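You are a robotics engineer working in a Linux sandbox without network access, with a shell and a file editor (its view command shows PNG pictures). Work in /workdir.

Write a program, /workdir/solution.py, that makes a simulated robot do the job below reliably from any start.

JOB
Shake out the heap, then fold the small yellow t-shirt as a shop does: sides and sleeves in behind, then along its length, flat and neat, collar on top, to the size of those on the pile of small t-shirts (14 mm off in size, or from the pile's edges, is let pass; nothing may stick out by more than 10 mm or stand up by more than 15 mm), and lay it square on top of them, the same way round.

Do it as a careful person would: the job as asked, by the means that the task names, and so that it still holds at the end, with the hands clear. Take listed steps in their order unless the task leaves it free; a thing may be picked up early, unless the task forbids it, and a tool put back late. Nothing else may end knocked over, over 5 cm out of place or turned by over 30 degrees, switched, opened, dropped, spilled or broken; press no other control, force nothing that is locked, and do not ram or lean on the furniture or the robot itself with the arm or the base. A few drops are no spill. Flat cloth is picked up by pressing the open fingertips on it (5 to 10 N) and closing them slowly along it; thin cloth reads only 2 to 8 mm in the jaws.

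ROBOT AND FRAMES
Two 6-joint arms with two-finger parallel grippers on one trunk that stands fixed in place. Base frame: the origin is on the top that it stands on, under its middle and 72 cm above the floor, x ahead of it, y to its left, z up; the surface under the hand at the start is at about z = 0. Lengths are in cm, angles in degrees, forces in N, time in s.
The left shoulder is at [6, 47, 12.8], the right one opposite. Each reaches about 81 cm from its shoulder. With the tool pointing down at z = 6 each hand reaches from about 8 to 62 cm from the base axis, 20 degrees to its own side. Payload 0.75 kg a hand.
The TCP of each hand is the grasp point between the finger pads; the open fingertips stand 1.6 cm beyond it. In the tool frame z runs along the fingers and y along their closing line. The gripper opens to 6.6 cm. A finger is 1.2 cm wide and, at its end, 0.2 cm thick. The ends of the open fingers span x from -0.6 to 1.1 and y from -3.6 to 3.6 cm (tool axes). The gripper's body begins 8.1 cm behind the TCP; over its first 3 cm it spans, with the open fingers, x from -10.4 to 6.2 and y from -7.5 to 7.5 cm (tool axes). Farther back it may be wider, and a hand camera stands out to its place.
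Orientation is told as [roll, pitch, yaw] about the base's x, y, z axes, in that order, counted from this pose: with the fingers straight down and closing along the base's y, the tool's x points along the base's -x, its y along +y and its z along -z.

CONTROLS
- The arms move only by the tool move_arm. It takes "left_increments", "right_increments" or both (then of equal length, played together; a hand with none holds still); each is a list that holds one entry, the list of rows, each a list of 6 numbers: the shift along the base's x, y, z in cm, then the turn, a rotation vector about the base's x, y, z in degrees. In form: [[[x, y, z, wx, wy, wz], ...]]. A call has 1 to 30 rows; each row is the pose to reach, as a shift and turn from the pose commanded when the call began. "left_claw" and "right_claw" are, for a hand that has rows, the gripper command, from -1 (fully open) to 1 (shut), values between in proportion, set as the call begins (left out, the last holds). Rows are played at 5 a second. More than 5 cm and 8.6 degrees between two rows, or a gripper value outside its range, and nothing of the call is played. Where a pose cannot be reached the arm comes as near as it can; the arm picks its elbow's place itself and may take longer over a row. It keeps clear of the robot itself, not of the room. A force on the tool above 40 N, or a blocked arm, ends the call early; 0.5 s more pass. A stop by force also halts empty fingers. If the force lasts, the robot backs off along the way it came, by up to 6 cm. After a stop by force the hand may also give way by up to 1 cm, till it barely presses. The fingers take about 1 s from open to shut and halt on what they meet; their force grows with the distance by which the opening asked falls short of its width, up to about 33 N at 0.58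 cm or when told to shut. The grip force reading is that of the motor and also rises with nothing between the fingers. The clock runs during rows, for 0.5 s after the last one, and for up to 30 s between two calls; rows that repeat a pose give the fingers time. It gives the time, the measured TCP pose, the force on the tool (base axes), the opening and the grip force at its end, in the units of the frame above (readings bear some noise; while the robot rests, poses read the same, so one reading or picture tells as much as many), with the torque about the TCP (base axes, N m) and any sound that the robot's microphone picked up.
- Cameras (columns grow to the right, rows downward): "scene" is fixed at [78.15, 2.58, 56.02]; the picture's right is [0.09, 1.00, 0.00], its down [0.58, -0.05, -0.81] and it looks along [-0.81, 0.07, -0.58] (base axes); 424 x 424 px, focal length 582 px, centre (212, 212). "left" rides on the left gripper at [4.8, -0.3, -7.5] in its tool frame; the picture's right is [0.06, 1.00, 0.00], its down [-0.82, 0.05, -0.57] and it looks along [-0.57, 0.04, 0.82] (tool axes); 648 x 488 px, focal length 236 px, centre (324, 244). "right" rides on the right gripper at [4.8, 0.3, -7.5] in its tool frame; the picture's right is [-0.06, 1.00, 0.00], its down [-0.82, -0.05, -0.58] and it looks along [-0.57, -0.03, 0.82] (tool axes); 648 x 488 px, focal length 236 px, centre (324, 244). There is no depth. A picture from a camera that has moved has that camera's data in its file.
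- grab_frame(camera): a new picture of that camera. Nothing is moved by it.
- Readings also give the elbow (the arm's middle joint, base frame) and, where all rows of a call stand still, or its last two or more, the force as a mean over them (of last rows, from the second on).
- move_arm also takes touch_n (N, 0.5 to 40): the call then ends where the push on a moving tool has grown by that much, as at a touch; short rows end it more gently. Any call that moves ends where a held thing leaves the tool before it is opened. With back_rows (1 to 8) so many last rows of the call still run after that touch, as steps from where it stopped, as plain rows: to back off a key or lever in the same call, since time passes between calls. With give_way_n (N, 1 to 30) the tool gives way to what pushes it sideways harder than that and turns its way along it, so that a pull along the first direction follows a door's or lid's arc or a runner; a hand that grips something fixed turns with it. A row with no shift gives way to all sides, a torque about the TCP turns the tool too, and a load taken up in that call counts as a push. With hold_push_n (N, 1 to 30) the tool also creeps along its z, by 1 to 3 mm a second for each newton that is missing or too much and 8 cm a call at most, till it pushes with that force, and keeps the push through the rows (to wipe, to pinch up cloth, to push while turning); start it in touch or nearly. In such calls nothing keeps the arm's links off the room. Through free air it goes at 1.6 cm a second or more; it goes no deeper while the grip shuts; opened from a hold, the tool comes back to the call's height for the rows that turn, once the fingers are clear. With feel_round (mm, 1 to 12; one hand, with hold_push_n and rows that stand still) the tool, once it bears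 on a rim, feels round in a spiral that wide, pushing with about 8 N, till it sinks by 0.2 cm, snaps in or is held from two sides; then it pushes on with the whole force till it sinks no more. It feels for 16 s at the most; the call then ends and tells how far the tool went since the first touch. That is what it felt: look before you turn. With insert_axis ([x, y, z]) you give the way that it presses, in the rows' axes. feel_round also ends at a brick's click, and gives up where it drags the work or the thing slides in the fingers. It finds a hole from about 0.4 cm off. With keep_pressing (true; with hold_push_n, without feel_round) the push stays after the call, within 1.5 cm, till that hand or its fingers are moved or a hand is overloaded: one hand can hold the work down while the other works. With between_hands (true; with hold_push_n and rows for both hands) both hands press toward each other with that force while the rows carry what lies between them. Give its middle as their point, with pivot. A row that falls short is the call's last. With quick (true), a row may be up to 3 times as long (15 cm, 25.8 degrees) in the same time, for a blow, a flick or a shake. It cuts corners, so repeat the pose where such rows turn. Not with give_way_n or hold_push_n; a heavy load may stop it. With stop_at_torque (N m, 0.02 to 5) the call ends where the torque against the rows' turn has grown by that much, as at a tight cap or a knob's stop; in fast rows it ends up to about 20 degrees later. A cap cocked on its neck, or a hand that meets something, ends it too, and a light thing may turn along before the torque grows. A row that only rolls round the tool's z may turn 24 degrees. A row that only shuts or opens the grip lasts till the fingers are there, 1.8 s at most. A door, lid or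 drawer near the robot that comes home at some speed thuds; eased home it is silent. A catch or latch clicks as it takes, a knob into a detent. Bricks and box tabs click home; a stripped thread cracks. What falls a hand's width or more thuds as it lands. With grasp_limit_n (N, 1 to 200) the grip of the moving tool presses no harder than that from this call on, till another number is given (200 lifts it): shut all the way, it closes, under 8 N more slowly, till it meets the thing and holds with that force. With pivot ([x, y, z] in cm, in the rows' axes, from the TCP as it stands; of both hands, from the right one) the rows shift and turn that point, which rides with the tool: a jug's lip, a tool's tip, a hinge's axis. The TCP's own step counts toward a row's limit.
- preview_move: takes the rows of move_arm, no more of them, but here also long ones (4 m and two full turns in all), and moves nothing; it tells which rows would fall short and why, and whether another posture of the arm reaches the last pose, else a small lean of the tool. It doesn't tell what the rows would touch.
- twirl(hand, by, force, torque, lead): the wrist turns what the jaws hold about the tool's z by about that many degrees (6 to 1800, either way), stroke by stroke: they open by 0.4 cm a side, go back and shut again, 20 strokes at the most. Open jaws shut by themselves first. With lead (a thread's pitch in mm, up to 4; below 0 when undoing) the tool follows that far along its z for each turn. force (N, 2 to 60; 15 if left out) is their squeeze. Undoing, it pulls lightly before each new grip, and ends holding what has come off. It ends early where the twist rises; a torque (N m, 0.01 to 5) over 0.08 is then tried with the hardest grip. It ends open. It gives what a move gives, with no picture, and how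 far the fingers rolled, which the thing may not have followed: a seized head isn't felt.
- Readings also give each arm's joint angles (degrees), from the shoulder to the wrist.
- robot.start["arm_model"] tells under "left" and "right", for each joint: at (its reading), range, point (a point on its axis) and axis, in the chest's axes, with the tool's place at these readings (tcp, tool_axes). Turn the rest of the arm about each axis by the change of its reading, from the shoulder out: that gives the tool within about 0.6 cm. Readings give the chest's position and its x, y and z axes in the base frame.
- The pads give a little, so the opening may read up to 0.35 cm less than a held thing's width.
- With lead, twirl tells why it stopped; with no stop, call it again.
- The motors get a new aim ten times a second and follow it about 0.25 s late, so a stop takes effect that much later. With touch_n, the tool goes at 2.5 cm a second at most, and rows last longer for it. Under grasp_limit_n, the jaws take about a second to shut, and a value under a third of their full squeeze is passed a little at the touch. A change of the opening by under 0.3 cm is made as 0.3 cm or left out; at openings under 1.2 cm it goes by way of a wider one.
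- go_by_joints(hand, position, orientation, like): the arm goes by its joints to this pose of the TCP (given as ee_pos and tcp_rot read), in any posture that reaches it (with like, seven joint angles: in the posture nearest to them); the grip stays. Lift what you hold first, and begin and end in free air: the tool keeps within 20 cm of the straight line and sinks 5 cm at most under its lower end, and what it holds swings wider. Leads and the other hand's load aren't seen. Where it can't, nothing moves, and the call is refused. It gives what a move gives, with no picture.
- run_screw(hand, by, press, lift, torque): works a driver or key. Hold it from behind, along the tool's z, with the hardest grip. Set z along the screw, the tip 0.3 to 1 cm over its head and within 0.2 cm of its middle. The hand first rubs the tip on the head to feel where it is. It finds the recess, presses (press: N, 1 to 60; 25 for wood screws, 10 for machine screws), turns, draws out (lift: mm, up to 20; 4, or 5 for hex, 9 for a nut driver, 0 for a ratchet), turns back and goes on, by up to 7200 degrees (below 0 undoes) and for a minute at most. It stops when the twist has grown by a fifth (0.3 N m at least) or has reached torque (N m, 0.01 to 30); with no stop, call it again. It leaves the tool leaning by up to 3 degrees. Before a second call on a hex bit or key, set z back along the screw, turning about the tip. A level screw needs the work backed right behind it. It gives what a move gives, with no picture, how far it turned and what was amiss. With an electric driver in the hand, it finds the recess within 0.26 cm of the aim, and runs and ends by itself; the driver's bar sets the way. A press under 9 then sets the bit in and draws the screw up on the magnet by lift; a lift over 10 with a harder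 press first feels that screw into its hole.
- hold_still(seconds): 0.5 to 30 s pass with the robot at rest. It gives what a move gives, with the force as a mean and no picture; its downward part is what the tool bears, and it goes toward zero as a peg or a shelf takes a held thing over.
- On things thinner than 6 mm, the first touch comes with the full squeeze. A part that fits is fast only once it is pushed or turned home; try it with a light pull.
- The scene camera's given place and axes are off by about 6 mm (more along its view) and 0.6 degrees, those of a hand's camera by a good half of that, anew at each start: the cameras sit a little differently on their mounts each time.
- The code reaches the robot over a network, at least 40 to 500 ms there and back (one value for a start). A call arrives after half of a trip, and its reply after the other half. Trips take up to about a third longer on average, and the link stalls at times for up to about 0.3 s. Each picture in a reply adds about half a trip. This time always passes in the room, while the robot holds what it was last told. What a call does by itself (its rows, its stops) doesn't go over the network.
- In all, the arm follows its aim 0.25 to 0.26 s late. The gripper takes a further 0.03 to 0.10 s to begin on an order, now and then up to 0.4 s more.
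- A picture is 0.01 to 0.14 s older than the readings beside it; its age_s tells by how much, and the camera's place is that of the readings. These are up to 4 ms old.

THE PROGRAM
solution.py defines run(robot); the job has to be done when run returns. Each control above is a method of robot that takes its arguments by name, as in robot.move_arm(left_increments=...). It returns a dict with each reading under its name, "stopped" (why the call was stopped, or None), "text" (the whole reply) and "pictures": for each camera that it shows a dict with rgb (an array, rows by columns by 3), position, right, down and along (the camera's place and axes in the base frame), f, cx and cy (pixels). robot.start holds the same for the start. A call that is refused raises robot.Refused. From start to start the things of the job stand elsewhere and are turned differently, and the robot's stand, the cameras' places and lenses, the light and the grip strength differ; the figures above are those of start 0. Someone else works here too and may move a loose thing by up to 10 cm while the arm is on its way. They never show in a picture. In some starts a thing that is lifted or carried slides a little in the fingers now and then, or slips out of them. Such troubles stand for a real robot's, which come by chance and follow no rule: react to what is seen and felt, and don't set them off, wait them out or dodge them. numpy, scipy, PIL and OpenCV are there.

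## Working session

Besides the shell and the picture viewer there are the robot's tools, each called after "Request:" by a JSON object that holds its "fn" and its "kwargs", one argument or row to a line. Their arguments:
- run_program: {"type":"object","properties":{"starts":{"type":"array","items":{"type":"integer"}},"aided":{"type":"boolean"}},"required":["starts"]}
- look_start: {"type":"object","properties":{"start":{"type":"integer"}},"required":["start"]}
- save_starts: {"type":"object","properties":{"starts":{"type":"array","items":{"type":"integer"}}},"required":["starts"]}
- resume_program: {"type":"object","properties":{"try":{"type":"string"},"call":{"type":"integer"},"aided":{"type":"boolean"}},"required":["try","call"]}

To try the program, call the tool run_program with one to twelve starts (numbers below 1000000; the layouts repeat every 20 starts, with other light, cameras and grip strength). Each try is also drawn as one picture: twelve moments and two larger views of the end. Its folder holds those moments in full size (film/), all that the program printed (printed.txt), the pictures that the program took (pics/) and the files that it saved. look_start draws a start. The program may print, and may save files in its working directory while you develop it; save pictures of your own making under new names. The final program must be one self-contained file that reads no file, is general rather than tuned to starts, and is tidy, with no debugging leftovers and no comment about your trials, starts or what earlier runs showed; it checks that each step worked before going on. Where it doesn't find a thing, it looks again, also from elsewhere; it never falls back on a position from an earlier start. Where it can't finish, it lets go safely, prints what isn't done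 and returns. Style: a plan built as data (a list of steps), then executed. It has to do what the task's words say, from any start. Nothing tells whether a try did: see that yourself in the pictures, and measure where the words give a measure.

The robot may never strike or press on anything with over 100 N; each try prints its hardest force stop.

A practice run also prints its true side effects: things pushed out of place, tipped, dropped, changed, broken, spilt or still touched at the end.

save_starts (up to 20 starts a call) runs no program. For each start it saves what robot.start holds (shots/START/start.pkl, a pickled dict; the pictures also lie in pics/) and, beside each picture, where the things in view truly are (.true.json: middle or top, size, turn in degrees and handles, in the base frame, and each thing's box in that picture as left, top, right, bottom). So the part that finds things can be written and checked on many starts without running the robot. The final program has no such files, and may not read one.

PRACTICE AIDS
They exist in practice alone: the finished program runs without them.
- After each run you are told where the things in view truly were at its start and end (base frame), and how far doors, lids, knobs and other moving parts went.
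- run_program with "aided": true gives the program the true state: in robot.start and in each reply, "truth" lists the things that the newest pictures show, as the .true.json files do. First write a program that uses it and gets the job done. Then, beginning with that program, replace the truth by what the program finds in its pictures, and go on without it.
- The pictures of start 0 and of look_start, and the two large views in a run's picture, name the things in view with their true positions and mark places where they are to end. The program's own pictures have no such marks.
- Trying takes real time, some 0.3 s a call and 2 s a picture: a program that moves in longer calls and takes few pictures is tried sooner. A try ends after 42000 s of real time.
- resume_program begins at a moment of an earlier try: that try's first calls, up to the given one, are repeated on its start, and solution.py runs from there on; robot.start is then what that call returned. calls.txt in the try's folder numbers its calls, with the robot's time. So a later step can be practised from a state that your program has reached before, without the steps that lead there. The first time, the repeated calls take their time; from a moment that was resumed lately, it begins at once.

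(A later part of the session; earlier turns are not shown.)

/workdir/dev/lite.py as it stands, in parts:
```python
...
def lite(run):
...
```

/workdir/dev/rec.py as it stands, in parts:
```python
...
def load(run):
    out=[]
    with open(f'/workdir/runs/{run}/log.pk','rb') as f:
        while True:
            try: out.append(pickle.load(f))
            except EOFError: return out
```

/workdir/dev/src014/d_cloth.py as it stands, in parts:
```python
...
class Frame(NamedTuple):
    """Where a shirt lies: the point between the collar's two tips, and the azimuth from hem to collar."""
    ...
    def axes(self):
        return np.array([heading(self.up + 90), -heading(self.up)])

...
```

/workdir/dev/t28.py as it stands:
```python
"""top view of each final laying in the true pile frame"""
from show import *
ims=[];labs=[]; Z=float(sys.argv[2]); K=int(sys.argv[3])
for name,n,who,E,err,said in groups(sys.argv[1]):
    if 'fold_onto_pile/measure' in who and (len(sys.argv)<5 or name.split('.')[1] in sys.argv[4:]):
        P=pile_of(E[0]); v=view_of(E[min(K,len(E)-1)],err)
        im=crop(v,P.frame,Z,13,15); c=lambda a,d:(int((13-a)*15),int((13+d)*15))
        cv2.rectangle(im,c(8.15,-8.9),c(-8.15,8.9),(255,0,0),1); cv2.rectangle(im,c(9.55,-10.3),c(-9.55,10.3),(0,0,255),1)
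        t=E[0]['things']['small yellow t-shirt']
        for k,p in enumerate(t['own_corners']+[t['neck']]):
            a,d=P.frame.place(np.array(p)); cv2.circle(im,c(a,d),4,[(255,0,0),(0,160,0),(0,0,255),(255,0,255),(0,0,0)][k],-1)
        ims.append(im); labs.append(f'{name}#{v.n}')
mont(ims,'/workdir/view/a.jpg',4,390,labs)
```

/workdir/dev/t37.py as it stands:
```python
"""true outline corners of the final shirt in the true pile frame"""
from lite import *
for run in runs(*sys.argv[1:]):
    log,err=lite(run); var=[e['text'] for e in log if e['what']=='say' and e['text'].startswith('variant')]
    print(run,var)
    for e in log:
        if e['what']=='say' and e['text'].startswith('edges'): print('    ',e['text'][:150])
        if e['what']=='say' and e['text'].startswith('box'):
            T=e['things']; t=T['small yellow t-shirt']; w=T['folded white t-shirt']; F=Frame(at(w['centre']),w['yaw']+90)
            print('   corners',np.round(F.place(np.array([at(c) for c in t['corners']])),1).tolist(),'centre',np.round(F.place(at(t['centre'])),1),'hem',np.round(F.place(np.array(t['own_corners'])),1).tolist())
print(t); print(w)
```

```bash
cd /workdir/dev; export OMP_NUM_THREADS=1; python3 t37.py 014 | cut -c1-260; python3 t28.py 014 5.5 0; cat lite.py; cat t29.py
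```

```text
014_start80 ['variant (2, 0.8, {-1: (6.9, 6.2), 1: (7.1, 5.9)})']
     edges [45.9  6.8  0. ] 12 0.99 0.88 [[-7.8, -7.7, -7.6, -7.5, -7.6], [18.4, 20.6, 17.8, 13.1, 13.0]] 2.4
     edges [45.2  8.6  0. ] 16 0.99 0.84 [[-7.7, -7.8, -7.6, -8.0, -8.0], [7.7, 7.6, 7.7, 7.5, 7.8]] 2.8
   corners [[8.9, -7.0], [7.5, 8.4], [-6.7, 8.6], [-8.7, -7.5]] centre [0.1 0.7] hem [[4.5, -4.5], [-4.4, -3.8], [-1.2, -5.0], [0.2, -3.9]]
   corners [[7.3, 8.4], [-6.7, 8.6], [-8.7, -7.7], [8.5, -7.4]] centre [0.  0.7] hem [[4.3, -4.6], [-4.4, -3.9], [-1.3, -5.0], [0.1, -3.9]]
014_start83 ['variant (2, 0.8, {-1: (7.1, 5.6), 1: (7.3, 5.3)})']
     edges [45.5  7.2  0. ] 13 0.95 0.82 [[-7.6, -7.5, -7.5, -7.0, -6.7], [15.9, 16.7, 16.5, 12.9, 12.7]] 2.4
     edges [44.8  9.   0. ] 17 0.98 0.88 [[-7.6, -7.6, -7.6, -7.3, -7.0], [8.0, 7.7, 7.3, 7.1, 6.9]] 2.9
   corners [[10.5, -6.5], [7.3, 8.3], [-5.9, 8.1], [-8.6, -7.7]] centre [0.7 0.4] hem [[3.8, -5.2], [-2.2, -5.1], [1.0, -5.0], [1.9, -4.1]]
   corners [[7.3, 8.3], [-5.8, 8.2], [-8.6, -7.8], [8.7, -7.4]] centre [0.7 0.4] hem [[3.8, -5.2], [-2.3, -5.1], [1.0, -5.0], [1.8, -4.2]]
014_start84 ['variant (2, 2.0, {-1: (6.9, 6.2), 1: (7.1, 5.9)})']
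     edges [45.3  6.8  0. ] 13 0.91 0.61 [[-7.4, -7.6, -7.6, -8.7, -9.6], [16.0, 17.6, 17.7, 13.5, 13.0]] 3.2
     edges [46.2  8.6  0. ] 15 0.91 0.66 [[-7.7, -7.5, -7.7, -8.4, -10.5], [8.0, 7.7, 7.5, 7.6, 8.5]] 3.0
   corners [[8.4, -6.5], [7.5, 9.0], [-6.7, 8.6], [-8.1, -6.6]] centre [0.3 1.3] hem [[9.3, -3.4], [-7.8, -1.9], [-1.1, -3.2], [0.1, -2.5]]
   corners [[7.9, -5.8], [6.9, 9.5], [-7.0, 8.6], [-8.0, -6.7]] centre [0.2 1.5] hem [[9.3, -3.0], [-7.8, -1.8], [-1.2, -3.0], [0.1, -2.3]]
014_start85 ['variant (2, 2.0, {-1: (7.1, 5.6), 1: (7.3, 5.3)})']
     edges [46.   6.4  0. ] 11 0.93 0.81 [[-7.6, -7.4, -7.1, -6.8, -6.8], [16.0, 17.8, 15.4, 12.7, 12.8]] 2.6
     edges [45.5  8.3  0. ] 14 0.97 0.87 [[-7.7, -7.6, -7.5, -7.3, -7.1], [8.0, 7.7, 7.3, 7.1, 7.2]] 2.5
   corners [[9.7, -6.0], [7.1, 9.1], [-6.8, 9.0], [-7.7, -7.7]] centre [0.3 1.1] hem [[5.7, -5.6], [-2.2, -4.6], [3.1, -4.4], [-1.4, -3.3]]
   corners [[10.0, -5.1], [7.0, 9.3], [-7.0, 8.9], [-7.4, -7.8]] centre [0.3 1.1] hem [[5.6, -5.7], [-2.2, -4.6], [3.0, -4.4], [-1.3, -3.3]]
014_start89 ['variant (7, 0.8, {-1: (6.9, 6.2), 1: (7.1, 5.9)})']
     edges [45.7  7.4  0. ] 14 0.95 0.8 [[-7.6, -7.6, -7.4, -7.4, -7.5], [14.8, 15.6, 15.6, 13.0, 12.9]] 2.3
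     edges [45.1  8.5  0. ] 16 0.99 0.88 [[-7.9, -7.8, -7.6, -7.5, -7.8], [7.9, 7.8, 7.6, 7.4, 7.6]] 2.9
   corners [[9.5, -6.4], [6.8, 8.2], [-6.9, 8.1], [-7.2, -7.7]] centre [0.4 0.7] hem [[3.8, -5.2], [-1.8, -5.7], [0.7, -1.5], [0.4, -4.6]]
   corners [[6.8, 8.3], [-7.0, 8.1], [-7.3, -7.7], [7.4, -7.7]] centre [0.4 0.7] hem [[3.7, -5.2], [-1.8, -5.7], [0.8, -1.4], [0.5, -4.5]]
014_start91 ['variant (7, 0.8, {-1: (7.1, 5.6), 1: (7.3, 5.3)})']
     edges [46.   9.7  0. ] 12 0.94 0.7 [[-16.1, -17.2, -16.0, -12.9, -12.8], [14.5, 15.2, 15.2, 13.1, 12.9]] 3.2
     edges [45.6  7.3  0. ] 13 0.95 0.8 [[-7.8, -7.5, -7.2, -6.9, -6.9], [15.7, 16.2, 16.2, 13.0, 12.9]] 2.9
     edges [44.9  9.3  0. ] 17 0.99 0.83 [[-7.9, -7.6, -7.5, -7.3, -7.3], [7.6, 7.5, 7.5, 7.4, 7.5]] 2.7
   corners [[8.9, -7.0], [6.9, 8.6], [-5.8, 8.4], [-8.2, -7.8]] centre [0.4 0.5] hem [[5.2, -6.5], [-2.9, -5.3], [1.9, -6.3], [-1.0, -3.2]]
   corners [[7.0, 8.5], [-5.8, 8.3], [-8.1, -7.9], [8.8, -7.0]] centre [0.4 0.4] hem [[5.2, -6.5], [-2.8, -5.3], [1.8, -6.4], [-0.9, -3.2]]
014_start92 ['variant (7, 2.0, {-1: (6.9, 6.2), 1: (7.1, 5.9)})']
     edges [46.2  6.6  0. ] 12 0.98 0.84 [[-7.6, -7.6, -7.6, -7.6, -7.7], [18.9, 20.7, 17.8, 13.3, 13.1]] 2.1
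     edges [45.6  8.2  0. ] 15 0.98 0.76 [[-8.3, -8.0, -7.8, -7.7, -7.5], [8.2, 8.2, 8.0, 8.2, 8.7]] 2.6
   corners [[8.4, -7.8], [8.1, 7.9], [-6.2, 8.5], [-9.3, -7.9]] centre [0.1 0.5] hem [[6.1, -5.2], [-5.0, -4.7], [1.9, -4.5], [0.2, -5.5]]
   corners [[7.7, -7.0], [7.6, 8.4], [-6.3, 8.8], [-9.4, -7.7]] centre [0.  0.7] hem [[6.1, -5.1], [-5.1, -4.6], [1.8, -4.4], [0.3, -5.3]]
014_start93 ['variant (7, 2.0, {-1: (7.1, 5.6), 1: (7.3, 5.3)})']
     edges [46.2  5.9  0. ] 10 0.97 0.79 [[-7.7, -7.7, -7.4, -7.3, -7.5], [16.2, 17.1, 17.1, 13.4, 13.3]] 2.4
     edges [45.6  7.6  0. ] 15 0.97 0.8 [[-8.0, -7.8, -7.4, -7.2, -7.2], [8.0, 7.6, 7.5, 7.6, 7.7]] 2.6
   corners [[8.7, -8.1], [6.9, 7.9], [-6.8, 8.4], [-8.7, -7.4]] centre [-0.1  0.4] hem [[3.6, -5.2], [-5.0, -4.3], [-1.9, -3.4], [0.8, -4.8]]
   corners [[6.9, 7.8], [-6.7, 8.4], [-8.8, -7.3], [8.5, -8.2]] centre [-0.1  0.5] hem [[3.4, -5.2], [-5.0, -4.2], [-2.1, -3.3], [0.7, -4.8]]
014_start94 ['variant (12, 0.8, {-1: (6.9, 6.2), 1: (7.1, 5.9)})']
     edges [46.5  7.3  0. ] 13 0.95 0.77 [[-7.7, -7.7, -7.6, -7.5, -7.5], [14.6, 18.1, 18.1, 13.4, 13.3]] 2.6
     edges [46.4  9.3  0. ] 17 0.98 0.84 [[-7.8, -7.7, -7.6, -7.8, -7.8], [7.7, 7.7, 7.5, 7.6, 8.0]] 2.6
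   corners [[8.9, -7.4], [8.2, 8.2], [-5.9, 9.0], [-7.7, -7.0]] centre [0.8 1.3] hem [[3.2, -4.1], [-4.7, -2.8], [0.9, -4.0], [1.8, -3.4]]
   corners [[8.9, -7.1], [7.9, 8.6], [-6.0, 8.8], [-7.6, -7.3]] centre [0.8 1.2] hem [[3.2, -4.2], [-4.8, -3.0], [0.8, -4.0], [1.9, -3.5]]
014_start95 ['variant (12, 0.8, {-1: (7.1, 5.6), 1: (7.3, 5.3)})']
     edges [45.8  6.6  0. ] 13 0.97 0.87 [[-7.5, -7.8, -7.2, -7.0, -7.3], [16.8, 18.9, 17.3, 12.9, 12.8]] 3.1
     edges [45.1  8.1  0. ] 14 0.97 0.73 [[-7.8, -8.6, -8.2, -8.3, -8.4], [7.9, 7.7, 7.4, 7.1, 7.1]] 3.0
   corners [[9.4, -6.9], [8.0, 8.2], [-6.2, 8.5], [-6.4, -8.0]] centre [0.7 0.9] hem [[3.3, -4.8], [-5.0, -2.3], [-1.7, -4.6], [0.4, -4.7]]
   corners [[7.7, 8.5], [-6.3, 8.7], [-6.3, -8.0], [8.9, -7.0]] centre [0.7 1. ] hem [[3.4, -4.7], [-5.0, -2.2], [-1.7, -4.5], [0.4, -4.7]]
014_start96 ['variant (12, 2.0, {-1: (6.9, 6.2), 1: (7.1, 5.9)})']
     edges [45.9  6.8  0. ] 12 0.96 0.83 [[-7.7, -7.4, -7.4, -7.5, -7.5], [15.7, 17.3, 17.3, 13.0, 12.8]] 2.2
     edges [45.5  8.   0. ] 14 0.99 0.81 [[-8.1, -7.8, -7.8, -7.8, -7.6], [7.9, 7.9, 7.8, 8.0, 8.2]] 2.9
   corners [[8.2, -7.5], [7.0, 8.7], [-7.4, 8.6], [-8.8, -7.2]] centre [-0.   0.9] hem [[8.4, -4.8], [-3.6, -3.9], [-0.8, -3.8], [1.4, -3.7]]
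   corners [[7.0, 8.6], [-7.2, 8.8], [-8.9, -7.2], [7.8, -7.6]] centre [-0.1  0.8] hem [[8.2, -4.9], [-3.9, -3.9], [-1.0, -3.8], [1.3, -3.9]]
014_start99 ['variant (12, 2.0, {-1: (7.1, 5.6), 1: (7.3, 5.3)})']
     edges [45.2  6.6  0. ] 13 0.96 0.8 [[-7.8, -7.6, -7.2, -7.0, -7.0], [15.8, 16.7, 16.2, 13.0, 13.0]] 3.0
     edges [44.5  8.1  0. ] 15 0.99 0.78 [[-8.0, -8.0, -7.7, -7.4, -7.1], [8.0, 7.9, 7.8, 7.7, 7.8]] 2.8
   corners [[9.5, -6.1], [7.2, 8.2], [-7.7, 8.7], [-8.0, -7.9]] centre [0.3 1.3] hem [[3.6, -4.4], [-1.6, -2.6], [-0.6, -3.3], [2.1, -5.0]]
   corners [[8.2, -6.1], [6.9, 8.6], [-7.9, 8.8], [-7.7, -8.1]] centre [0.3 1.5] hem [[3.8, -4.2], [-1.5, -2.6], [-0.4, -3.2], [2.3, -4.8]]
{'name': 'small yellow t-shirt', 'centre': [28.9, -33.9, 5.5], 'corners': [[34.8, -24.7, 4.1], [20.6, -28.8, 5.8], [23.3, -43.3, 5.1], [39.8, -39.9, 5.0]], 'top_z': 7.6, 'own_corners': [[33.8, -29.4, 5.3], [33.2, -34.9, 5.4], [33.6, -33.7, 4.5], [34.7, -30.7, 
{'name': 'folded white t-shirt', 'centre': [30.4, -33.9, 3.0], 'size': [16.3, 17.8, 2.0], 'yaw': -79.0, 'tilt': 0, 'foot_top_z': [2.0, 4.0]}
"""logs without pictures, cached"""
from show import *
import os
def lite(run):
    f=f'/workdir/dev/set/{run}.lite'
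    if not os.path.exists(f):
        log=load(run); err=errors_of(log); T={}
        for e in log:
            r=e.get('reply') or {}
            r.pop('pictures',None)
            for t in r.get('truth') or []: T[t['name']]=t
            e['things']=dict(T)
        pickle.dump((log,err),open(f,'wb'))
    return pickle.load(open(f,'rb'))
def runs(*pats): return [d.split('/')[-1] for p in pats for d in sorted(glob.glob('/workdir/runs/'+p+'*'))]
def arms(e,err):
    A=Arms.__new__(Arms); A.errors=err; A.state=e['last']; return A
"""length lift: calibrated spans, in-plane leans, and the corners' moves"""
from show import *
import glob
for d in sorted(glob.glob('/workdir/runs/'+sys.argv[1]+'_*')):
    run=d.split('/')[-1]; log=load(run)
    try: err=errors_of(log)
    except Exception: continue
    A=Arms.__new__(Arms); A.errors=err; T=None; out=[]; edges=var=''
    for e in log:
        for t in (e.get('reply') or {}).get('truth') or []:
            if 'yellow' in t['name']: T=t
        if e['what']=='say':
            if e['text'].startswith('edges') and not out: edges=e['text'][e['text'].index('[['):]
            if e['text'].startswith('variant'): var=e['text']
            if e['text'].startswith('aim') and out: out.append('      '+e['text'])
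            if e['text'].startswith(('box','setback')) and out: out.append('      '+e['text'][:110]); break
        if e['what']=='move_arm' and 'fold_onto_pile' in e['who'] and ('take' in e['who'] or 'carry' in e['who']):
            A.state=e['reply']; P=[A.pose(h) for h in HANDS]; F=Frame(at((P[0].tip+P[1].tip)/2),azimuth(P[0].tip-P[1].tip)-90)
            lean=[s*np.degrees(np.arcsin(p.rot[:,2]@F.axes[0])) for s,p in zip((1,-1),P)]
            yaw=[wrap(2*(azimuth(p.rot[:,1])-F.up))/2 for p in P]
            pts=np.array(T['own_corners']+[T['neck']])
            out.append('  #%3d span %4.1f z %4.1f dz %4.1f lean %3.0f %3.0f yaw %3.0f %3.0f gap %.2f %.2f | '%(e['n'],norm(P[0].tip-P[1].tip),(P[0].tip[2]+P[1].tip[2])/2,P[0].tip[2]-P[1].tip[2],*lean,*yaw,A.gap('left'),A.gap('right'))+' | '.join('%5.1f %5.1f'%(F.place(p)[0],np.hypot(F.place(p)[1],p[2]-(P[0].tip[2]+P[1].tip[2])/2)) for p in pts))
    if out: print('==',run,var,edges); print('\n'.join(out))
```

View /workdir/view/a.jpg

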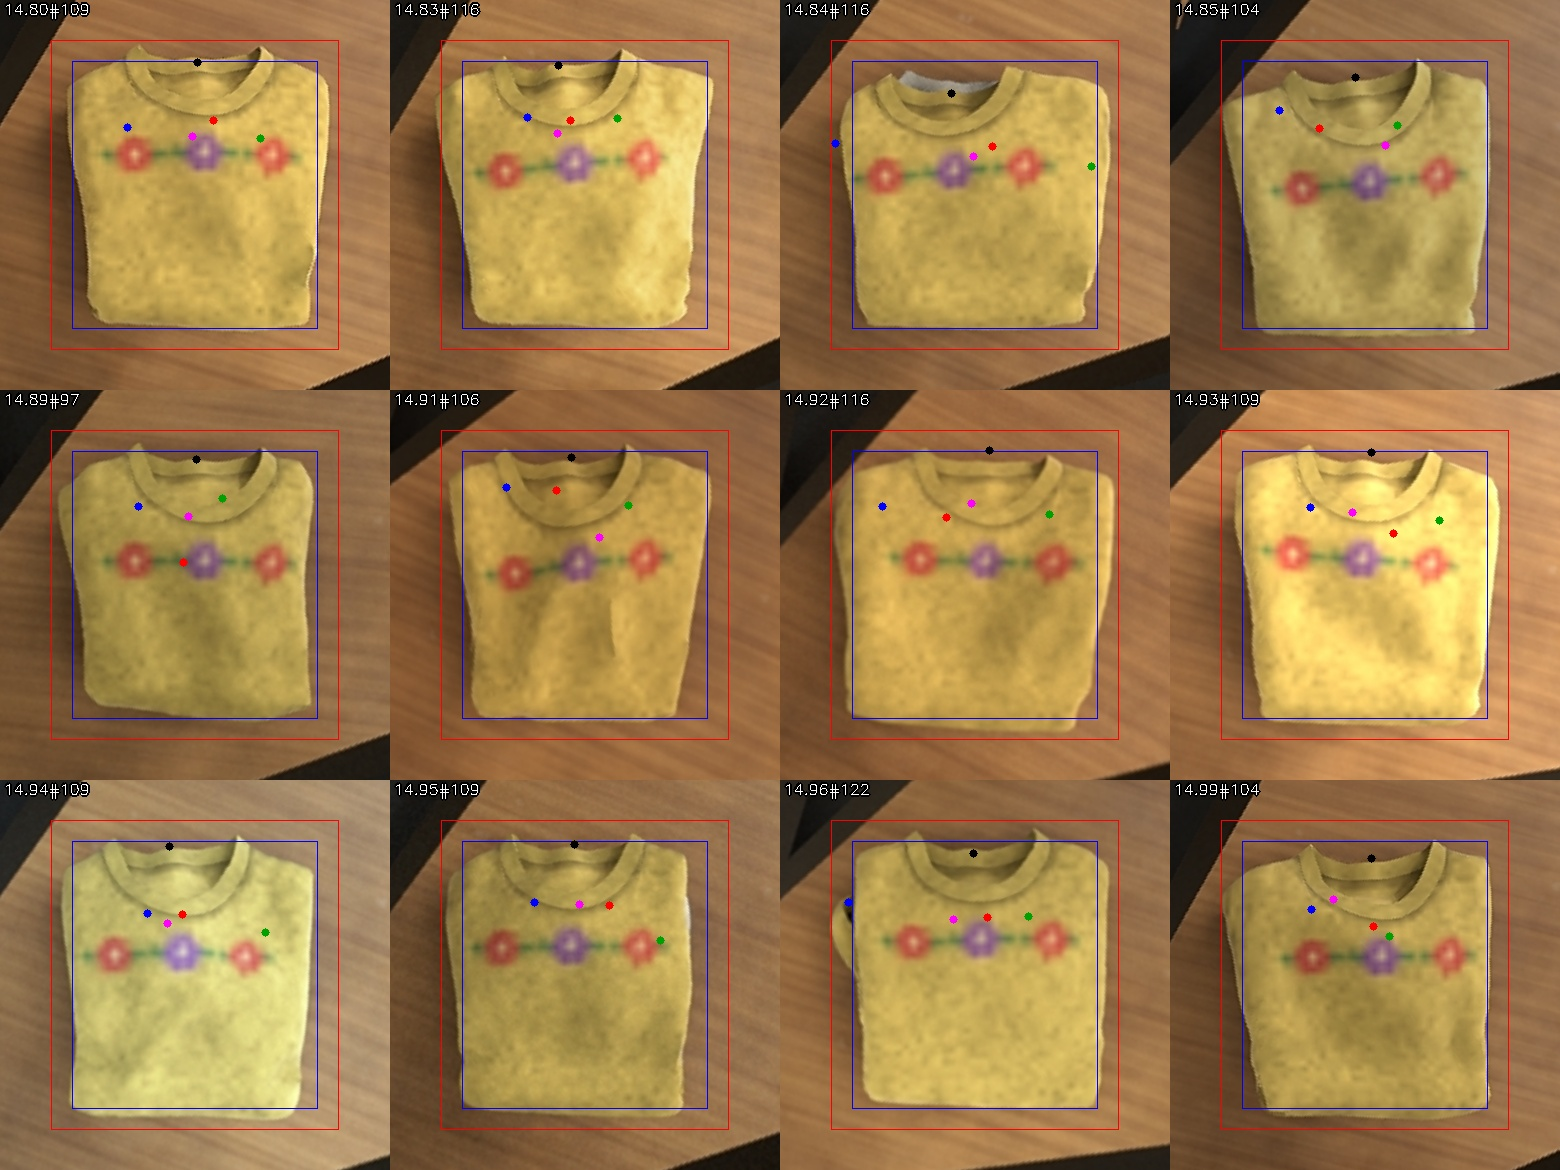

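```bash
cd /workdir/dev; export OMP_NUM_THREADS=1; python3 t29.py 014 | cut -c1-170 | tail -48; python3 t40.py 014 >/dev/null; python3 t41.py | tail -12; python3 t42.py 014; cat t42.py; cat show.py
```

```text
  # 98 span 10.3 z 22.3 dz -0.9 lean  37  28 yaw  -4  -4 gap 0.55 0.70 |   0.3  13.8 |  -4.8  12.8 |  -1.9  11.0 |  -1.0  11.9 |  -1.5  15.4
  #102 span 11.1 z 17.9 dz  0.7 lean  32  27 yaw  -1   0 gap 0.55 0.70 |   3.0  13.6 |  -5.3  13.6 |  -1.0  11.4 |   0.4  12.2 |   0.5  15.3
  #104 span 11.6 z  6.2 dz -0.4 lean  27  28 yaw   2   2 gap 0.55 0.70 |   3.7  11.5 |  -4.9  10.8 |  -1.9  10.1 |   0.9  11.5 |  -0.4  15.2
      box [[0.3, 1.2], [0.6, 0.2]] [np.float64(1.5), np.float64(1.2), np.float64(1.0), np.float64(0.6)] [6.8 7.4] to
== 014_start94 variant (12, 0.8, {-1: (6.9, 6.2), 1: (7.1, 5.9)}) [[-7.8, -7.7, -7.6, -7.8, -7.8], [7.7, 7.7, 7.5, 7.6, 8.0]] 2.6
  # 92 span 11.6 z  5.8 dz  1.8 lean  19  20 yaw   2   3 gap 6.60 6.60 |   2.5  17.4 |  -4.1  15.3 |   3.1  11.3 |   5.7  10.8 |   1.8  18.3
      aim left [26.7  9.6  0. ] [ 0.1 -0.2  0. ] 0.12
      aim right [30.2 -2.1  0. ] [-0.1 -0.2  0. ] 0.07
  # 95 span 11.1 z  0.6 dz  0.4 lean  21  20 yaw   0  -0 gap 6.31 6.31 |   3.4  16.2 |  -3.4  14.3 |   3.2   9.9 |   5.8   9.2 |   1.6  17.3
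  # 96 span 10.5 z  0.6 dz  0.5 lean  21  21 yaw  -2  -3 gap 0.68 0.65 |   4.3  13.8 |  -3.4  12.1 |   3.2   8.0 |   5.4   7.0 |   1.0  14.6
  # 97 span 11.9 z  1.9 dz  1.1 lean  18  19 yaw   2   2 gap 0.64 0.61 |   3.3  13.7 |  -4.1  12.0 |   3.4   8.1 |   5.5   7.2 |   1.6  14.7
  # 98 span 10.3 z 22.2 dz -0.2 lean  33  33 yaw  -2  -3 gap 0.64 0.61 |   2.4  14.0 |  -4.1  12.3 |   0.9  10.7 |   1.3  11.8 |   0.1  15.3
  #102 span 11.1 z 17.5 dz -1.5 lean  30  32 yaw  -0   0 gap 0.64 0.60 |   1.7  13.5 |  -5.0  11.8 |   0.4  10.2 |   0.7  12.4 |  -1.2  15.4
  #104 span 11.9 z  6.7 dz  0.4 lean  33  33 yaw   0   1 gap 0.62 0.48 |   2.9  10.2 |  -5.0   9.7 |   0.6  10.4 |   1.6  10.1 |   1.6  14.8
      box [[0.9, -0.4], [0.3, 0.5]] [np.float64(0.8), np.float64(0.9), np.float64(0.9), np.float64(0.9)] [7.3 8.2] t
== 014_start95 variant (12, 0.8, {-1: (7.1, 5.6), 1: (7.3, 5.3)}) [[-7.8, -8.6, -8.2, -8.3, -8.4], [7.9, 7.7, 7.4, 7.1, 7.1]] 3.0
  # 92 span 12.1 z  5.6 dz  1.8 lean  19  19 yaw  -0  -0 gap 6.54 6.57 |   3.2  15.9 |  -4.9  15.3 |  -7.2  12.0 |   2.3  11.1 |   1.5  17.8
      aim left [25.6  9.5  0. ] [ 0.  -0.2  0. ] 0.07
      aim right [28.6 -2.9  0. ] [-0.1  0.5  0. ] 0.08
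  # 95 span 10.3 z  0.7 dz  0.1 lean  21  20 yaw   0   0 gap 6.54 6.27 |   3.0  14.9 |  -5.2  14.1 |  -7.1  10.7 |   2.4   9.8 |   1.6  17.0
  # 96 span  9.8 z  0.6 dz  0.1 lean  21  21 yaw  -0  -1 gap 0.60 0.66 |   4.2  12.4 |  -5.1  11.5 |  -7.6   7.9 |   1.9   7.8 |   0.7  14.7
  # 97 span 11.2 z  2.0 dz  0.7 lean  19  19 yaw   1   1 gap 0.60 0.66 |   3.8  12.0 |  -5.3  11.3 |  -7.6   8.6 |   1.9   8.0 |   0.6  14.9
  # 98 span  9.6 z 22.1 dz -0.6 lean  33  33 yaw  -0  -1 gap 0.60 0.63 |   1.8  13.0 |  -4.0  11.2 |  -1.8  11.9 |   0.1  11.5 |   0.1  15.6
  #102 span 10.4 z 17.5 dz -1.2 lean  31  32 yaw  -1   0 gap 0.60 0.63 |   2.5  13.2 |  -4.4  11.0 |  -1.8  11.6 |  -0.1  12.2 |  -0.8  15.4
  #104 span 11.1 z  6.6 dz  0.5 lean  34  32 yaw  -1  -0 gap 0.57 0.63 |   2.8  11.1 |  -5.5   8.7 |  -2.2  11.2 |  -0.1  11.3 |   0.1  15.2
      box [[0.9, -0.8], [0.4, 0.5]] [np.float64(0.9), np.float64(0.9), np.float64(0.7), np.float64(1.1)] [6.4 7.4] t
== 014_start96 variant (12, 2.0, {-1: (6.9, 6.2), 1: (7.1, 5.9)}) [[-8.1, -7.8, -7.8, -7.8, -7.6], [7.9, 7.9, 7.8, 8.0, 8.2]] 2.9
  #105 span 12.5 z  5.6 dz  2.0 lean  19  20 yaw   2   2 gap 6.59 6.59 |   4.0  17.2 |  -3.0  16.1 |  -0.6  11.8 |   2.1  10.9 |   1.1  17.5
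      aim left [25.9  9.8  0. ] [-0.1 -0.3  0. ] 0.08
      aim right [29.1 -2.8  0. ] [0.1 0.  0. ] 0.06
  #108 span 11.2 z  0.7 dz  0.2 lean  21  20 yaw  -2  -3 gap 6.30 6.30 |   5.2  16.0 |  -2.0  15.1 |  -1.1  10.4 |   1.6   9.7 |   0.3  16.5
  #109 span 11.0 z  0.7 dz  0.2 lean  21  21 yaw  -2  -3 gap 0.75 0.67 |   5.5  14.0 |  -2.8  12.8 |  -1.1   8.3 |   1.6   7.6 |   0.5  14.1
  #110 span 12.2 z  2.1 dz  0.9 lean  19  19 yaw  -0  -0 gap 0.69 0.66 |   4.8  14.0 |  -3.2  12.5 |  -1.0   8.6 |   1.7   7.7 |   0.7  14.3
  #111 span 11.7 z 22.3 dz -0.9 lean  37  33 yaw  -0  -1 gap 0.67 0.66 |   4.4  14.2 |  -4.2  12.1 |  -1.3  11.6 |   0.6  10.9 |  -0.8  15.1
  #115 span 12.3 z 18.1 dz  1.4 lean  33  32 yaw  -2  -1 gap 0.67 0.66 |   6.5  13.3 |  -2.6  13.1 |   0.3  12.1 |   1.8  10.3 |   2.3  15.0
  #117 span 13.3 z  5.9 dz -0.5 lean  32  33 yaw   1   1 gap 0.67 0.66 |   8.8  10.4 |  -3.2   9.6 |  -0.3   9.6 |   1.9   9.4 |   0.7  13.9
      box [[0.4, 0.9], [0.5, 0.4]] [np.float64(1.3), np.float64(0.9), np.float64(1.0), np.float64(1.4)] [6.5 7.9] to
== 014_start99 variant (12, 2.0, {-1: (7.1, 5.6), 1: (7.3, 5.3)}) [[-8.0, -8.0, -7.7, -7.4, -7.1], [8.0, 7.9, 7.8, 7.7, 7.8]] 2.8
  # 87 span 12.0 z  5.6 dz  2.0 lean  20  19 yaw  -1  -1 gap 6.60 6.60 |   3.7  16.7 |  -0.7  16.0 |  -2.7  10.2 |   0.6  11.7 |  -0.3  18.0
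      aim left [25.   9.7  0. ] [ 0.1 -0.3  0. ] 0.05
      aim right [28.2 -2.7  0. ] [-0.1  0.1  0. ] 0.09
  # 90 span 10.7 z  0.7 dz  0.1 lean  21  21 yaw  -1  -1 gap 6.32 6.32 |   3.9  15.4 |  -0.8  14.9 |  -2.8   8.7 |   0.5  10.5 |  -0.3  17.2
  # 91 span 10.2 z  0.6 dz  0.1 lean  21  21 yaw  -0  -1 gap 0.80 0.64 |   4.6  12.9 |  -1.3  12.4 |  -2.7   6.5 |   0.4   8.3 |  -0.3  14.5
  # 92 span 11.9 z  2.0 dz  0.8 lean  18  19 yaw   1   0 gap 0.80 0.64 |   4.0  12.7 |  -1.7  12.1 |  -3.0   6.5 |   0.2   8.1 |  -0.5  14.5
  # 93 span 11.2 z 22.3 dz -0.9 lean  33  33 yaw  -0  -1 gap 0.80 0.64 |   2.1  13.3 |  -1.1  11.8 |  -0.4  10.2 |   0.7  12.7 |  -2.8  14.6
  # 97 span 11.8 z 17.7 dz -1.6 lean  31  33 yaw  -1  -1 gap 0.80 0.64 |   2.0  13.5 |  -1.9  11.6 |  -1.1  10.2 |   1.0  13.0 |  -3.5  14.4
  # 99 span 12.5 z  6.6 dz  1.8 lean  34  32 yaw  -1  -0 gap 0.76 0.64 |   3.3  10.9 |  -1.9   8.9 |  -0.9   9.9 |   1.6  11.3 |  -0.9  14.4
      box [[1.1, 0.6], [-0.4, 0.8]] [np.float64(1.7), np.float64(1.1), np.float64(1.1), np.float64(1.1)] [6.7 7.8] t
014_start80 [[-1.9, -1.5, -0.9, -1.0], [-2.5, -1.6, -1.8, -1.0]]
014_start83 [[-1.9, -1.6, -1.1, -0.9], [-2.6, -1.9, -1.8, -0.9]]
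014_start84 [[-1.9, -1.5, -1.2, -1.0], [-2.4, -1.8, -1.6, -0.7]]
014_start85 [[-1.9, -1.6, -1.1, -0.7], [-2.6, -1.9, -1.6, -0.7]]
014_start89 [[-1.8, -1.5, -2.2, -2.3], [-2.5, -1.6, -2.0, -1.0]]
014_start91 [[-1.9, -1.6, -1.4, -1.2], [-2.6, -1.3, -2.1, -1.1]]
014_start92 [[-2.0, -1.4, -2.7, -1.3], [-2.5, -1.3, -1.4, -0.9]]
014_start93 [[-2.0, -1.6, -1.5, -0.9], [-2.4, -1.2, -1.8, -0.8]]
014_start94 [[-1.9, -1.3, -2.7, -1.2], [-2.6, -1.8, -1.7, -0.6]]
014_start95 [[-1.9, -1.5, -2.8, -1.3], [-2.5, -1.6, -1.6, -0.7]]
014_start96 [[-1.8, -1.4, -0.7, -0.5], [-2.5, -1.2, -1.9, -1.2]]
014_start99 [[-1.9, -1.5, -2.7, -0.6], [-2.6, -1.3, -0.9, -0.7]]
"""surveys before/after the side folds"""
from show import *
import collections
R=collections.defaultdict(list)
for name,n,who,E,err,said in groups(sys.argv[1]):
    if 'survey' in who and (len(sys.argv)<3 or name.split('.')[1] in sys.argv[2:]): R[name].append((n,E,err))
ims=[];labs=[]
for name,L in R.items():
    for n,E,err in L[-3:]:
        ims.append(draw(Cloth([view_of(e,err) for e in E]),None,(30,4),23,6,False)); labs.append(f'{name}#{n}')
mont(ims,'/workdir/view/a.jpg',6,276,labs)
from core import *; from rec import load; from mont import mont
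import ast, sys
def rd(last,h):
    a=Arms.__new__(Arms); a.state=last; return a.reading(h) if h in HANDS else None
def errors_of(log):
    t=[e['text'] for e in log if e['what']=='say' and e['text'].startswith('cal')]
    return {'table':{c:View('scene',p).table_colour for c,p in log[0]['reply']['pictures'].items()},**{k:np.array(v) for k,v in ast.literal_eval(t[-1][t[-1].rindex('{'):]).items()}}
def view_of(e,err):
    c,p=next(iter(e['reply']['pictures'].items())); v=View(c,p,rd(e['last'],c),e['last'].get(c+'_finger_gap'),err['table'][c]); v.correct(err[c]); v.n=e['n']; v.who=e['who']
    v.truth=next((t for t in e['reply'].get('truth') or [] if 'yellow' in t['name']),None); return v
def looks(log,who=''): return [e for e in log if e['what']=='grab_frame' and who in e['who']]
def top(v,c=(32,4),half=28,s=7,z=0.3):
    X,Y=np.meshgrid(c[0]+half-np.arange(2*half*s)/s,c[1]+half-np.arange(2*half*s)/s,indexing='ij')
    im=np.ascontiguousarray(v.sample(v.rgb[...,::-1],np.stack([X,Y,0*X+z],-1)).astype(np.uint8))
    px=lambda p:(int(round((c[1]+half-p[1])*s)),int(round((c[0]+half-p[0])*s)))
    if getattr(v,'truth',None):
        for p,col in zip(v.truth['own_corners']+[v.truth['neck']],[(0,0,255),(255,0,0),(0,160,0),(255,0,255),(0,0,0)]): cv2.circle(im,px(v.spots(v.pixels(np.array(p)),z)),2,col,-1)
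    return im,px
def draw(C,M=None,c=(32,4),half=28,s=7,ends=True):
    ims=[top(v,c,half,s,C.z) for v in C.views[-2:]]; px=ims[0][1]
    X,Y=np.meshgrid(c[0]+half-np.arange(2*half*s)/s,c[1]+half-np.arange(2*half*s)/s,indexing='ij'); G=np.stack([X,Y,0*X+C.z],-1)
    W=[v.sample(v.open_pixels(),G)*1e6/(1+norm(G-v.place))+1e-9 for v in C.views[-2:]]
    im=np.ascontiguousarray(np.where((W[0]>=W[-1])[...,None],ims[0][0],ims[-1][0]))
    if M is not None:
        for p,w in zip(M.frame.point(M.PLACES)[::2],M.support[::2]): cv2.circle(im,px(p),1,(0,255,0) if w>.6 else (0,0,255),-1)
    if ends:
        for e in C.loose_ends():
            cv2.line(im,px(e.point),px(e.point+2*e.inward),(255,0,0),1); cv2.putText(im,f'{e.worth*10:.0f}',px(e.point-2*e.inward),0,.4,(255,255,255),1)
    return im
def surveys(log,who='survey'):
    err=errors_of(log); L=looks(log,who); out=[]
    for e in L:
        if out and out[-1][-1].n==e['n']-1: out[-1].append(view_of(e,err))
        else: out.append([view_of(e,err)])
    return out
if __name__=='__main__':
    who,cam,cols=sys.argv[1],sys.argv[2],int(sys.argv[3]); ims=[];labs=[]
    for run in sys.argv[4:]:
        log=load(run); err=errors_of(log)
        for e in looks(log,who):
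            if cam not in e['args']['camera']: continue
            v=view_of(e,err); ims.append(top(v)[0]); labs.append(f"{run[9:]} #{v.n}")
    mont(ims,'/workdir/view/a.jpg',cols,min(392,1900//cols),labs)
import pickle,glob
def groups(pat):
    for f in sorted(glob.glob(f'/workdir/dev/set/{pat}*.pk')):
        for n,who,E,err,said in pickle.load(open(f,'rb')): yield f.split('/')[-1][:-3].replace('_start','.')[1:],n,who,E,err,said
def pile_of(e):
    t=e['things']['folded white t-shirt']; return Box(at(t['centre']),wrap(t['yaw']+90),16.3,17.8)
def crop(v,F,z,half=14,s=10,image=None):
    a,d=np.meshgrid(half-np.arange(2*half*s)/s,-half+np.arange(2*half*s)/s); G=F.point(np.stack([a,d],-1))+z*UP
    return np.ascontiguousarray(np.clip(v.sample(v.rgb[...,::-1] if image is None else image,G),0,255).astype(np.uint8))
```

View /workdir/view/a.jpg

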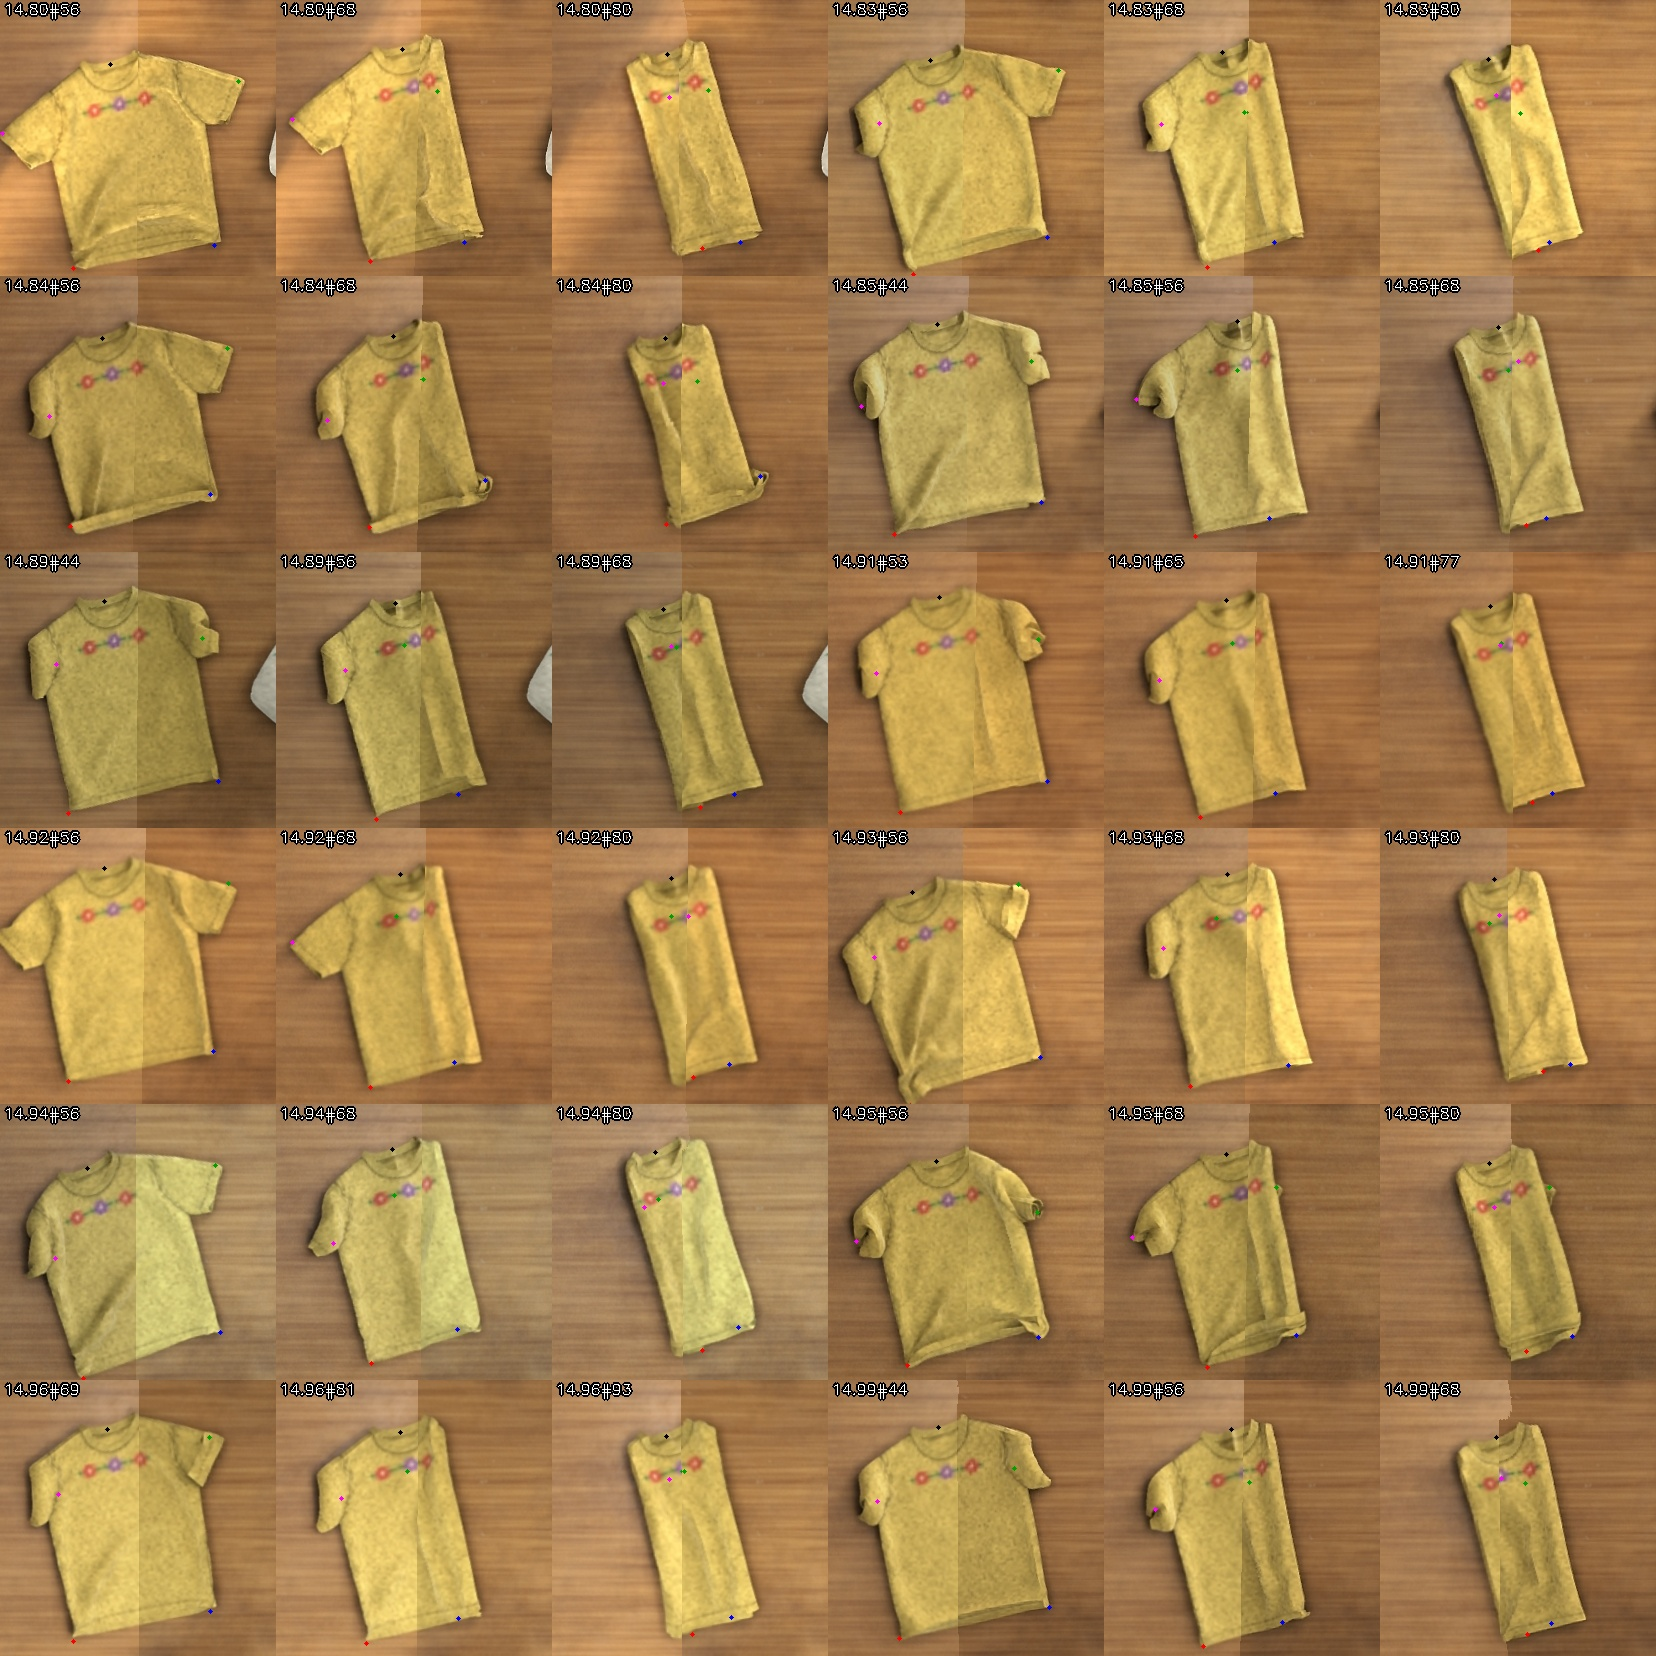

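```bash
cd /workdir/dev; export OMP_NUM_THREADS=1; cat > t43.py <<'E'
"""trailing in the pile frame (left, down, z) at top / landing / end, relative to the short lift"""
from lite import *
D=pickle.load(open('/tmp/fr.pk','rb')); A=[]
for r in sorted({d['run'] for d in D}):
    log,err=lite(r); e=[e for e in log if e['what']=='say' and e['text'].startswith('laid')]
    if not e: continue
    w=e[0]['things']['folded white t-shirt']; F=Frame(at(w['centre']),w['yaw']+90); row=[]
    for h in HANDS:
        L=[d['R'].tip-d['cmd'].tip for d in D if d['run']==r and d['h']==h and d['n']<=e[0]['n'] and d['who'].endswith(('onto_pile/carry/go','onto_pile/take/take/go'))][-4:]
        row.append([np.r_[F.axes@(l-L[0]),(l-L[0])[2]] for l in L[1:]])
    A.append(row); print(r,np.round(w['centre'][:2]),round(F.up),np.round(row,1).tolist())
A=np.array(A); print(np.round(A.mean(0),2)); print(np.round(A.std(0),2))
E
python3 t43.py; python3 t39.py 014; cat t39.py
```

```text
014_start80 [ 31. -16.] 17 [[[-0.6, -0.0, 0.5], [-0.7, -0.1, 1.0], [-0.4, -0.1, 1.0]], [[0.4, -0.6, 0.9], [0.4, -0.7, 0.7], [0.3, -0.4, 1.5]]]
014_start83 [ 30. -16.] 16 [[[-0.6, -0.1, 0.3], [-0.7, -0.0, 0.8], [-0.6, -0.1, 0.9]], [[0.4, -0.7, 0.7], [0.4, -0.6, 0.8], [0.5, -0.5, 1.7]]]
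014_start84 [ 28. -18.] 23 [[[-0.8, -0.2, 0.4], [-1.1, 0.2, 0.7], [-0.7, 0.0, 1.0]], [[0.3, -0.9, 0.6], [0.3, -0.5, 0.9], [0.4, -0.4, 1.7]]]
014_start85 [ 29. -18.] 24 [[[-0.4, -0.0, 0.2], [-0.4, -0.0, 0.8], [-0.6, -0.2, 1.2]], [[0.5, -0.5, 0.7], [0.8, -0.5, 1.0], [0.6, -0.2, 1.9]]]
014_start89 [ 34. -15.] 6 [[[-1.0, -0.3, 0.3], [-1.1, -0.1, -0.4], [-0.5, -0.8, -0.6]], [[0.8, -0.3, 0.9], [0.7, -0.4, 0.6], [0.6, -0.4, 1.5]]]
014_start91 [ 35. -16.] 24 [[[-0.6, 0.2, 0.3], [-0.7, -0.1, 0.5], [-0.5, -0.1, 0.8]], [[0.2, -0.6, 1.3], [0.2, -0.9, 0.4], [0.3, -0.6, 1.4]]]
014_start92 [ 29. -17.] 26 [[[-0.5, -0.2, 0.6], [-0.7, -0.0, -0.7], [-0.4, -0.0, 0.7]], [[0.6, -0.5, 1.2], [0.8, -0.8, 1.1], [0.7, -0.5, 1.5]]]
014_start93 [ 34. -15.] 16 [[[-0.8, 0.1, 0.4], [-0.8, 0.1, 0.5], [-0.7, -0.0, 1.1]], [[0.5, -0.5, 1.2], [0.8, -0.5, 0.6], [0.7, -0.3, 1.6]]]
014_start94 [ 29. -18.] 22 [[[-0.9, -0.2, 0.6], [-1.1, -0.2, -0.8], [-0.4, -0.2, 0.7]], [[0.1, -0.5, 0.8], [0.3, -0.6, 0.9], [0.5, -0.4, 2.0]]]
014_start95 [ 28. -18.] 22 [[[-0.8, -0.4, 0.3], [-0.9, -0.3, -0.9], [-0.5, -0.1, 0.5]], [[0.3, -0.5, 0.9], [0.4, -0.5, 0.9], [0.4, -0.4, 1.8]]]
014_start96 [ 36. -15.] 18 [[[-0.4, -0.3, 0.4], [-0.7, 0.1, 1.1], [-0.8, 0.0, 1.3]], [[1.0, -0.4, 1.3], [1.3, -0.3, 0.6], [0.9, -0.3, 1.3]]]
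014_start99 [ 29. -16.] 15 [[[-0.7, -0.4, 0.4], [-1.0, -0.4, -0.8], [-0.8, -0.1, 1.2]], [[0.4, -0.5, 1.3], [0.5, -0.7, 1.7], [0.5, -0.6, 1.9]]]
[[[-0.67 -0.15  0.39]
  [-0.83 -0.08  0.15]
  [-0.56 -0.14  0.81]]

 [[ 0.45 -0.55  0.98]
  [ 0.57 -0.59  0.83]
  [ 0.54 -0.41  1.64]]]
[[[0.19 0.18 0.11]
  [0.2  0.16 0.76]
  [0.15 0.22 0.47]]

 [[0.22 0.15 0.24]
  [0.31 0.15 0.32]
  [0.17 0.13 0.21]]]
"""final layings: top view, height map, raw slanted views"""
from show import *
ims=[];labs=[]; Z=6
def heights(V,box):
    grid=box.frame.point(np.stack(np.meshgrid(np.arange(12,-12,-.125),np.arange(-12,12,.125)),-1))+Z*UP
    def tex(v):
        l=v.sample(v.light,grid); return np.uint8(np.clip(128+1200*(blur(l,1)-blur(l,6)),0,255))
    sl=lambda v:(box.frame.place(grid)-box.frame.place(v.place))*[-1,1]/(v.place[2]-Z)
    H=[]
    for v in V[1:]:
        d=sl(v)-sl(V[0])
        if norm(d).mean()<.2: continue
        fl=cv2.DISOpticalFlow_create(2).calc(tex(V[0]),tex(v),None)*.125
        H.append(Z+dot(fl,d)/dot(d,d))
    return H,shrunk(V[0].sample(V[0].yellow|V[0].petal,grid)>.5,4)
for name,n,who,E,err,said in groups(sys.argv[1]):
    if 'fold_onto_pile/measure' in who:
        P=pile_of(E[0]); V=[view_of(e,err) for e in E]; H,m=heights(V,P); m=binary_fill_holes(m); M=np.median(H,0)
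        ims.append(cv2.resize(cv2.applyColorMap(np.uint8(np.clip((M-4)/4.5,0,1)*255*m),cv2.COLORMAP_JET),(288,288))); labs.append(name+' '+str(E[0]['things']['small yellow t-shirt']['top_z']))
mont(ims,'/workdir/view/a.jpg',6,240,labs)
```

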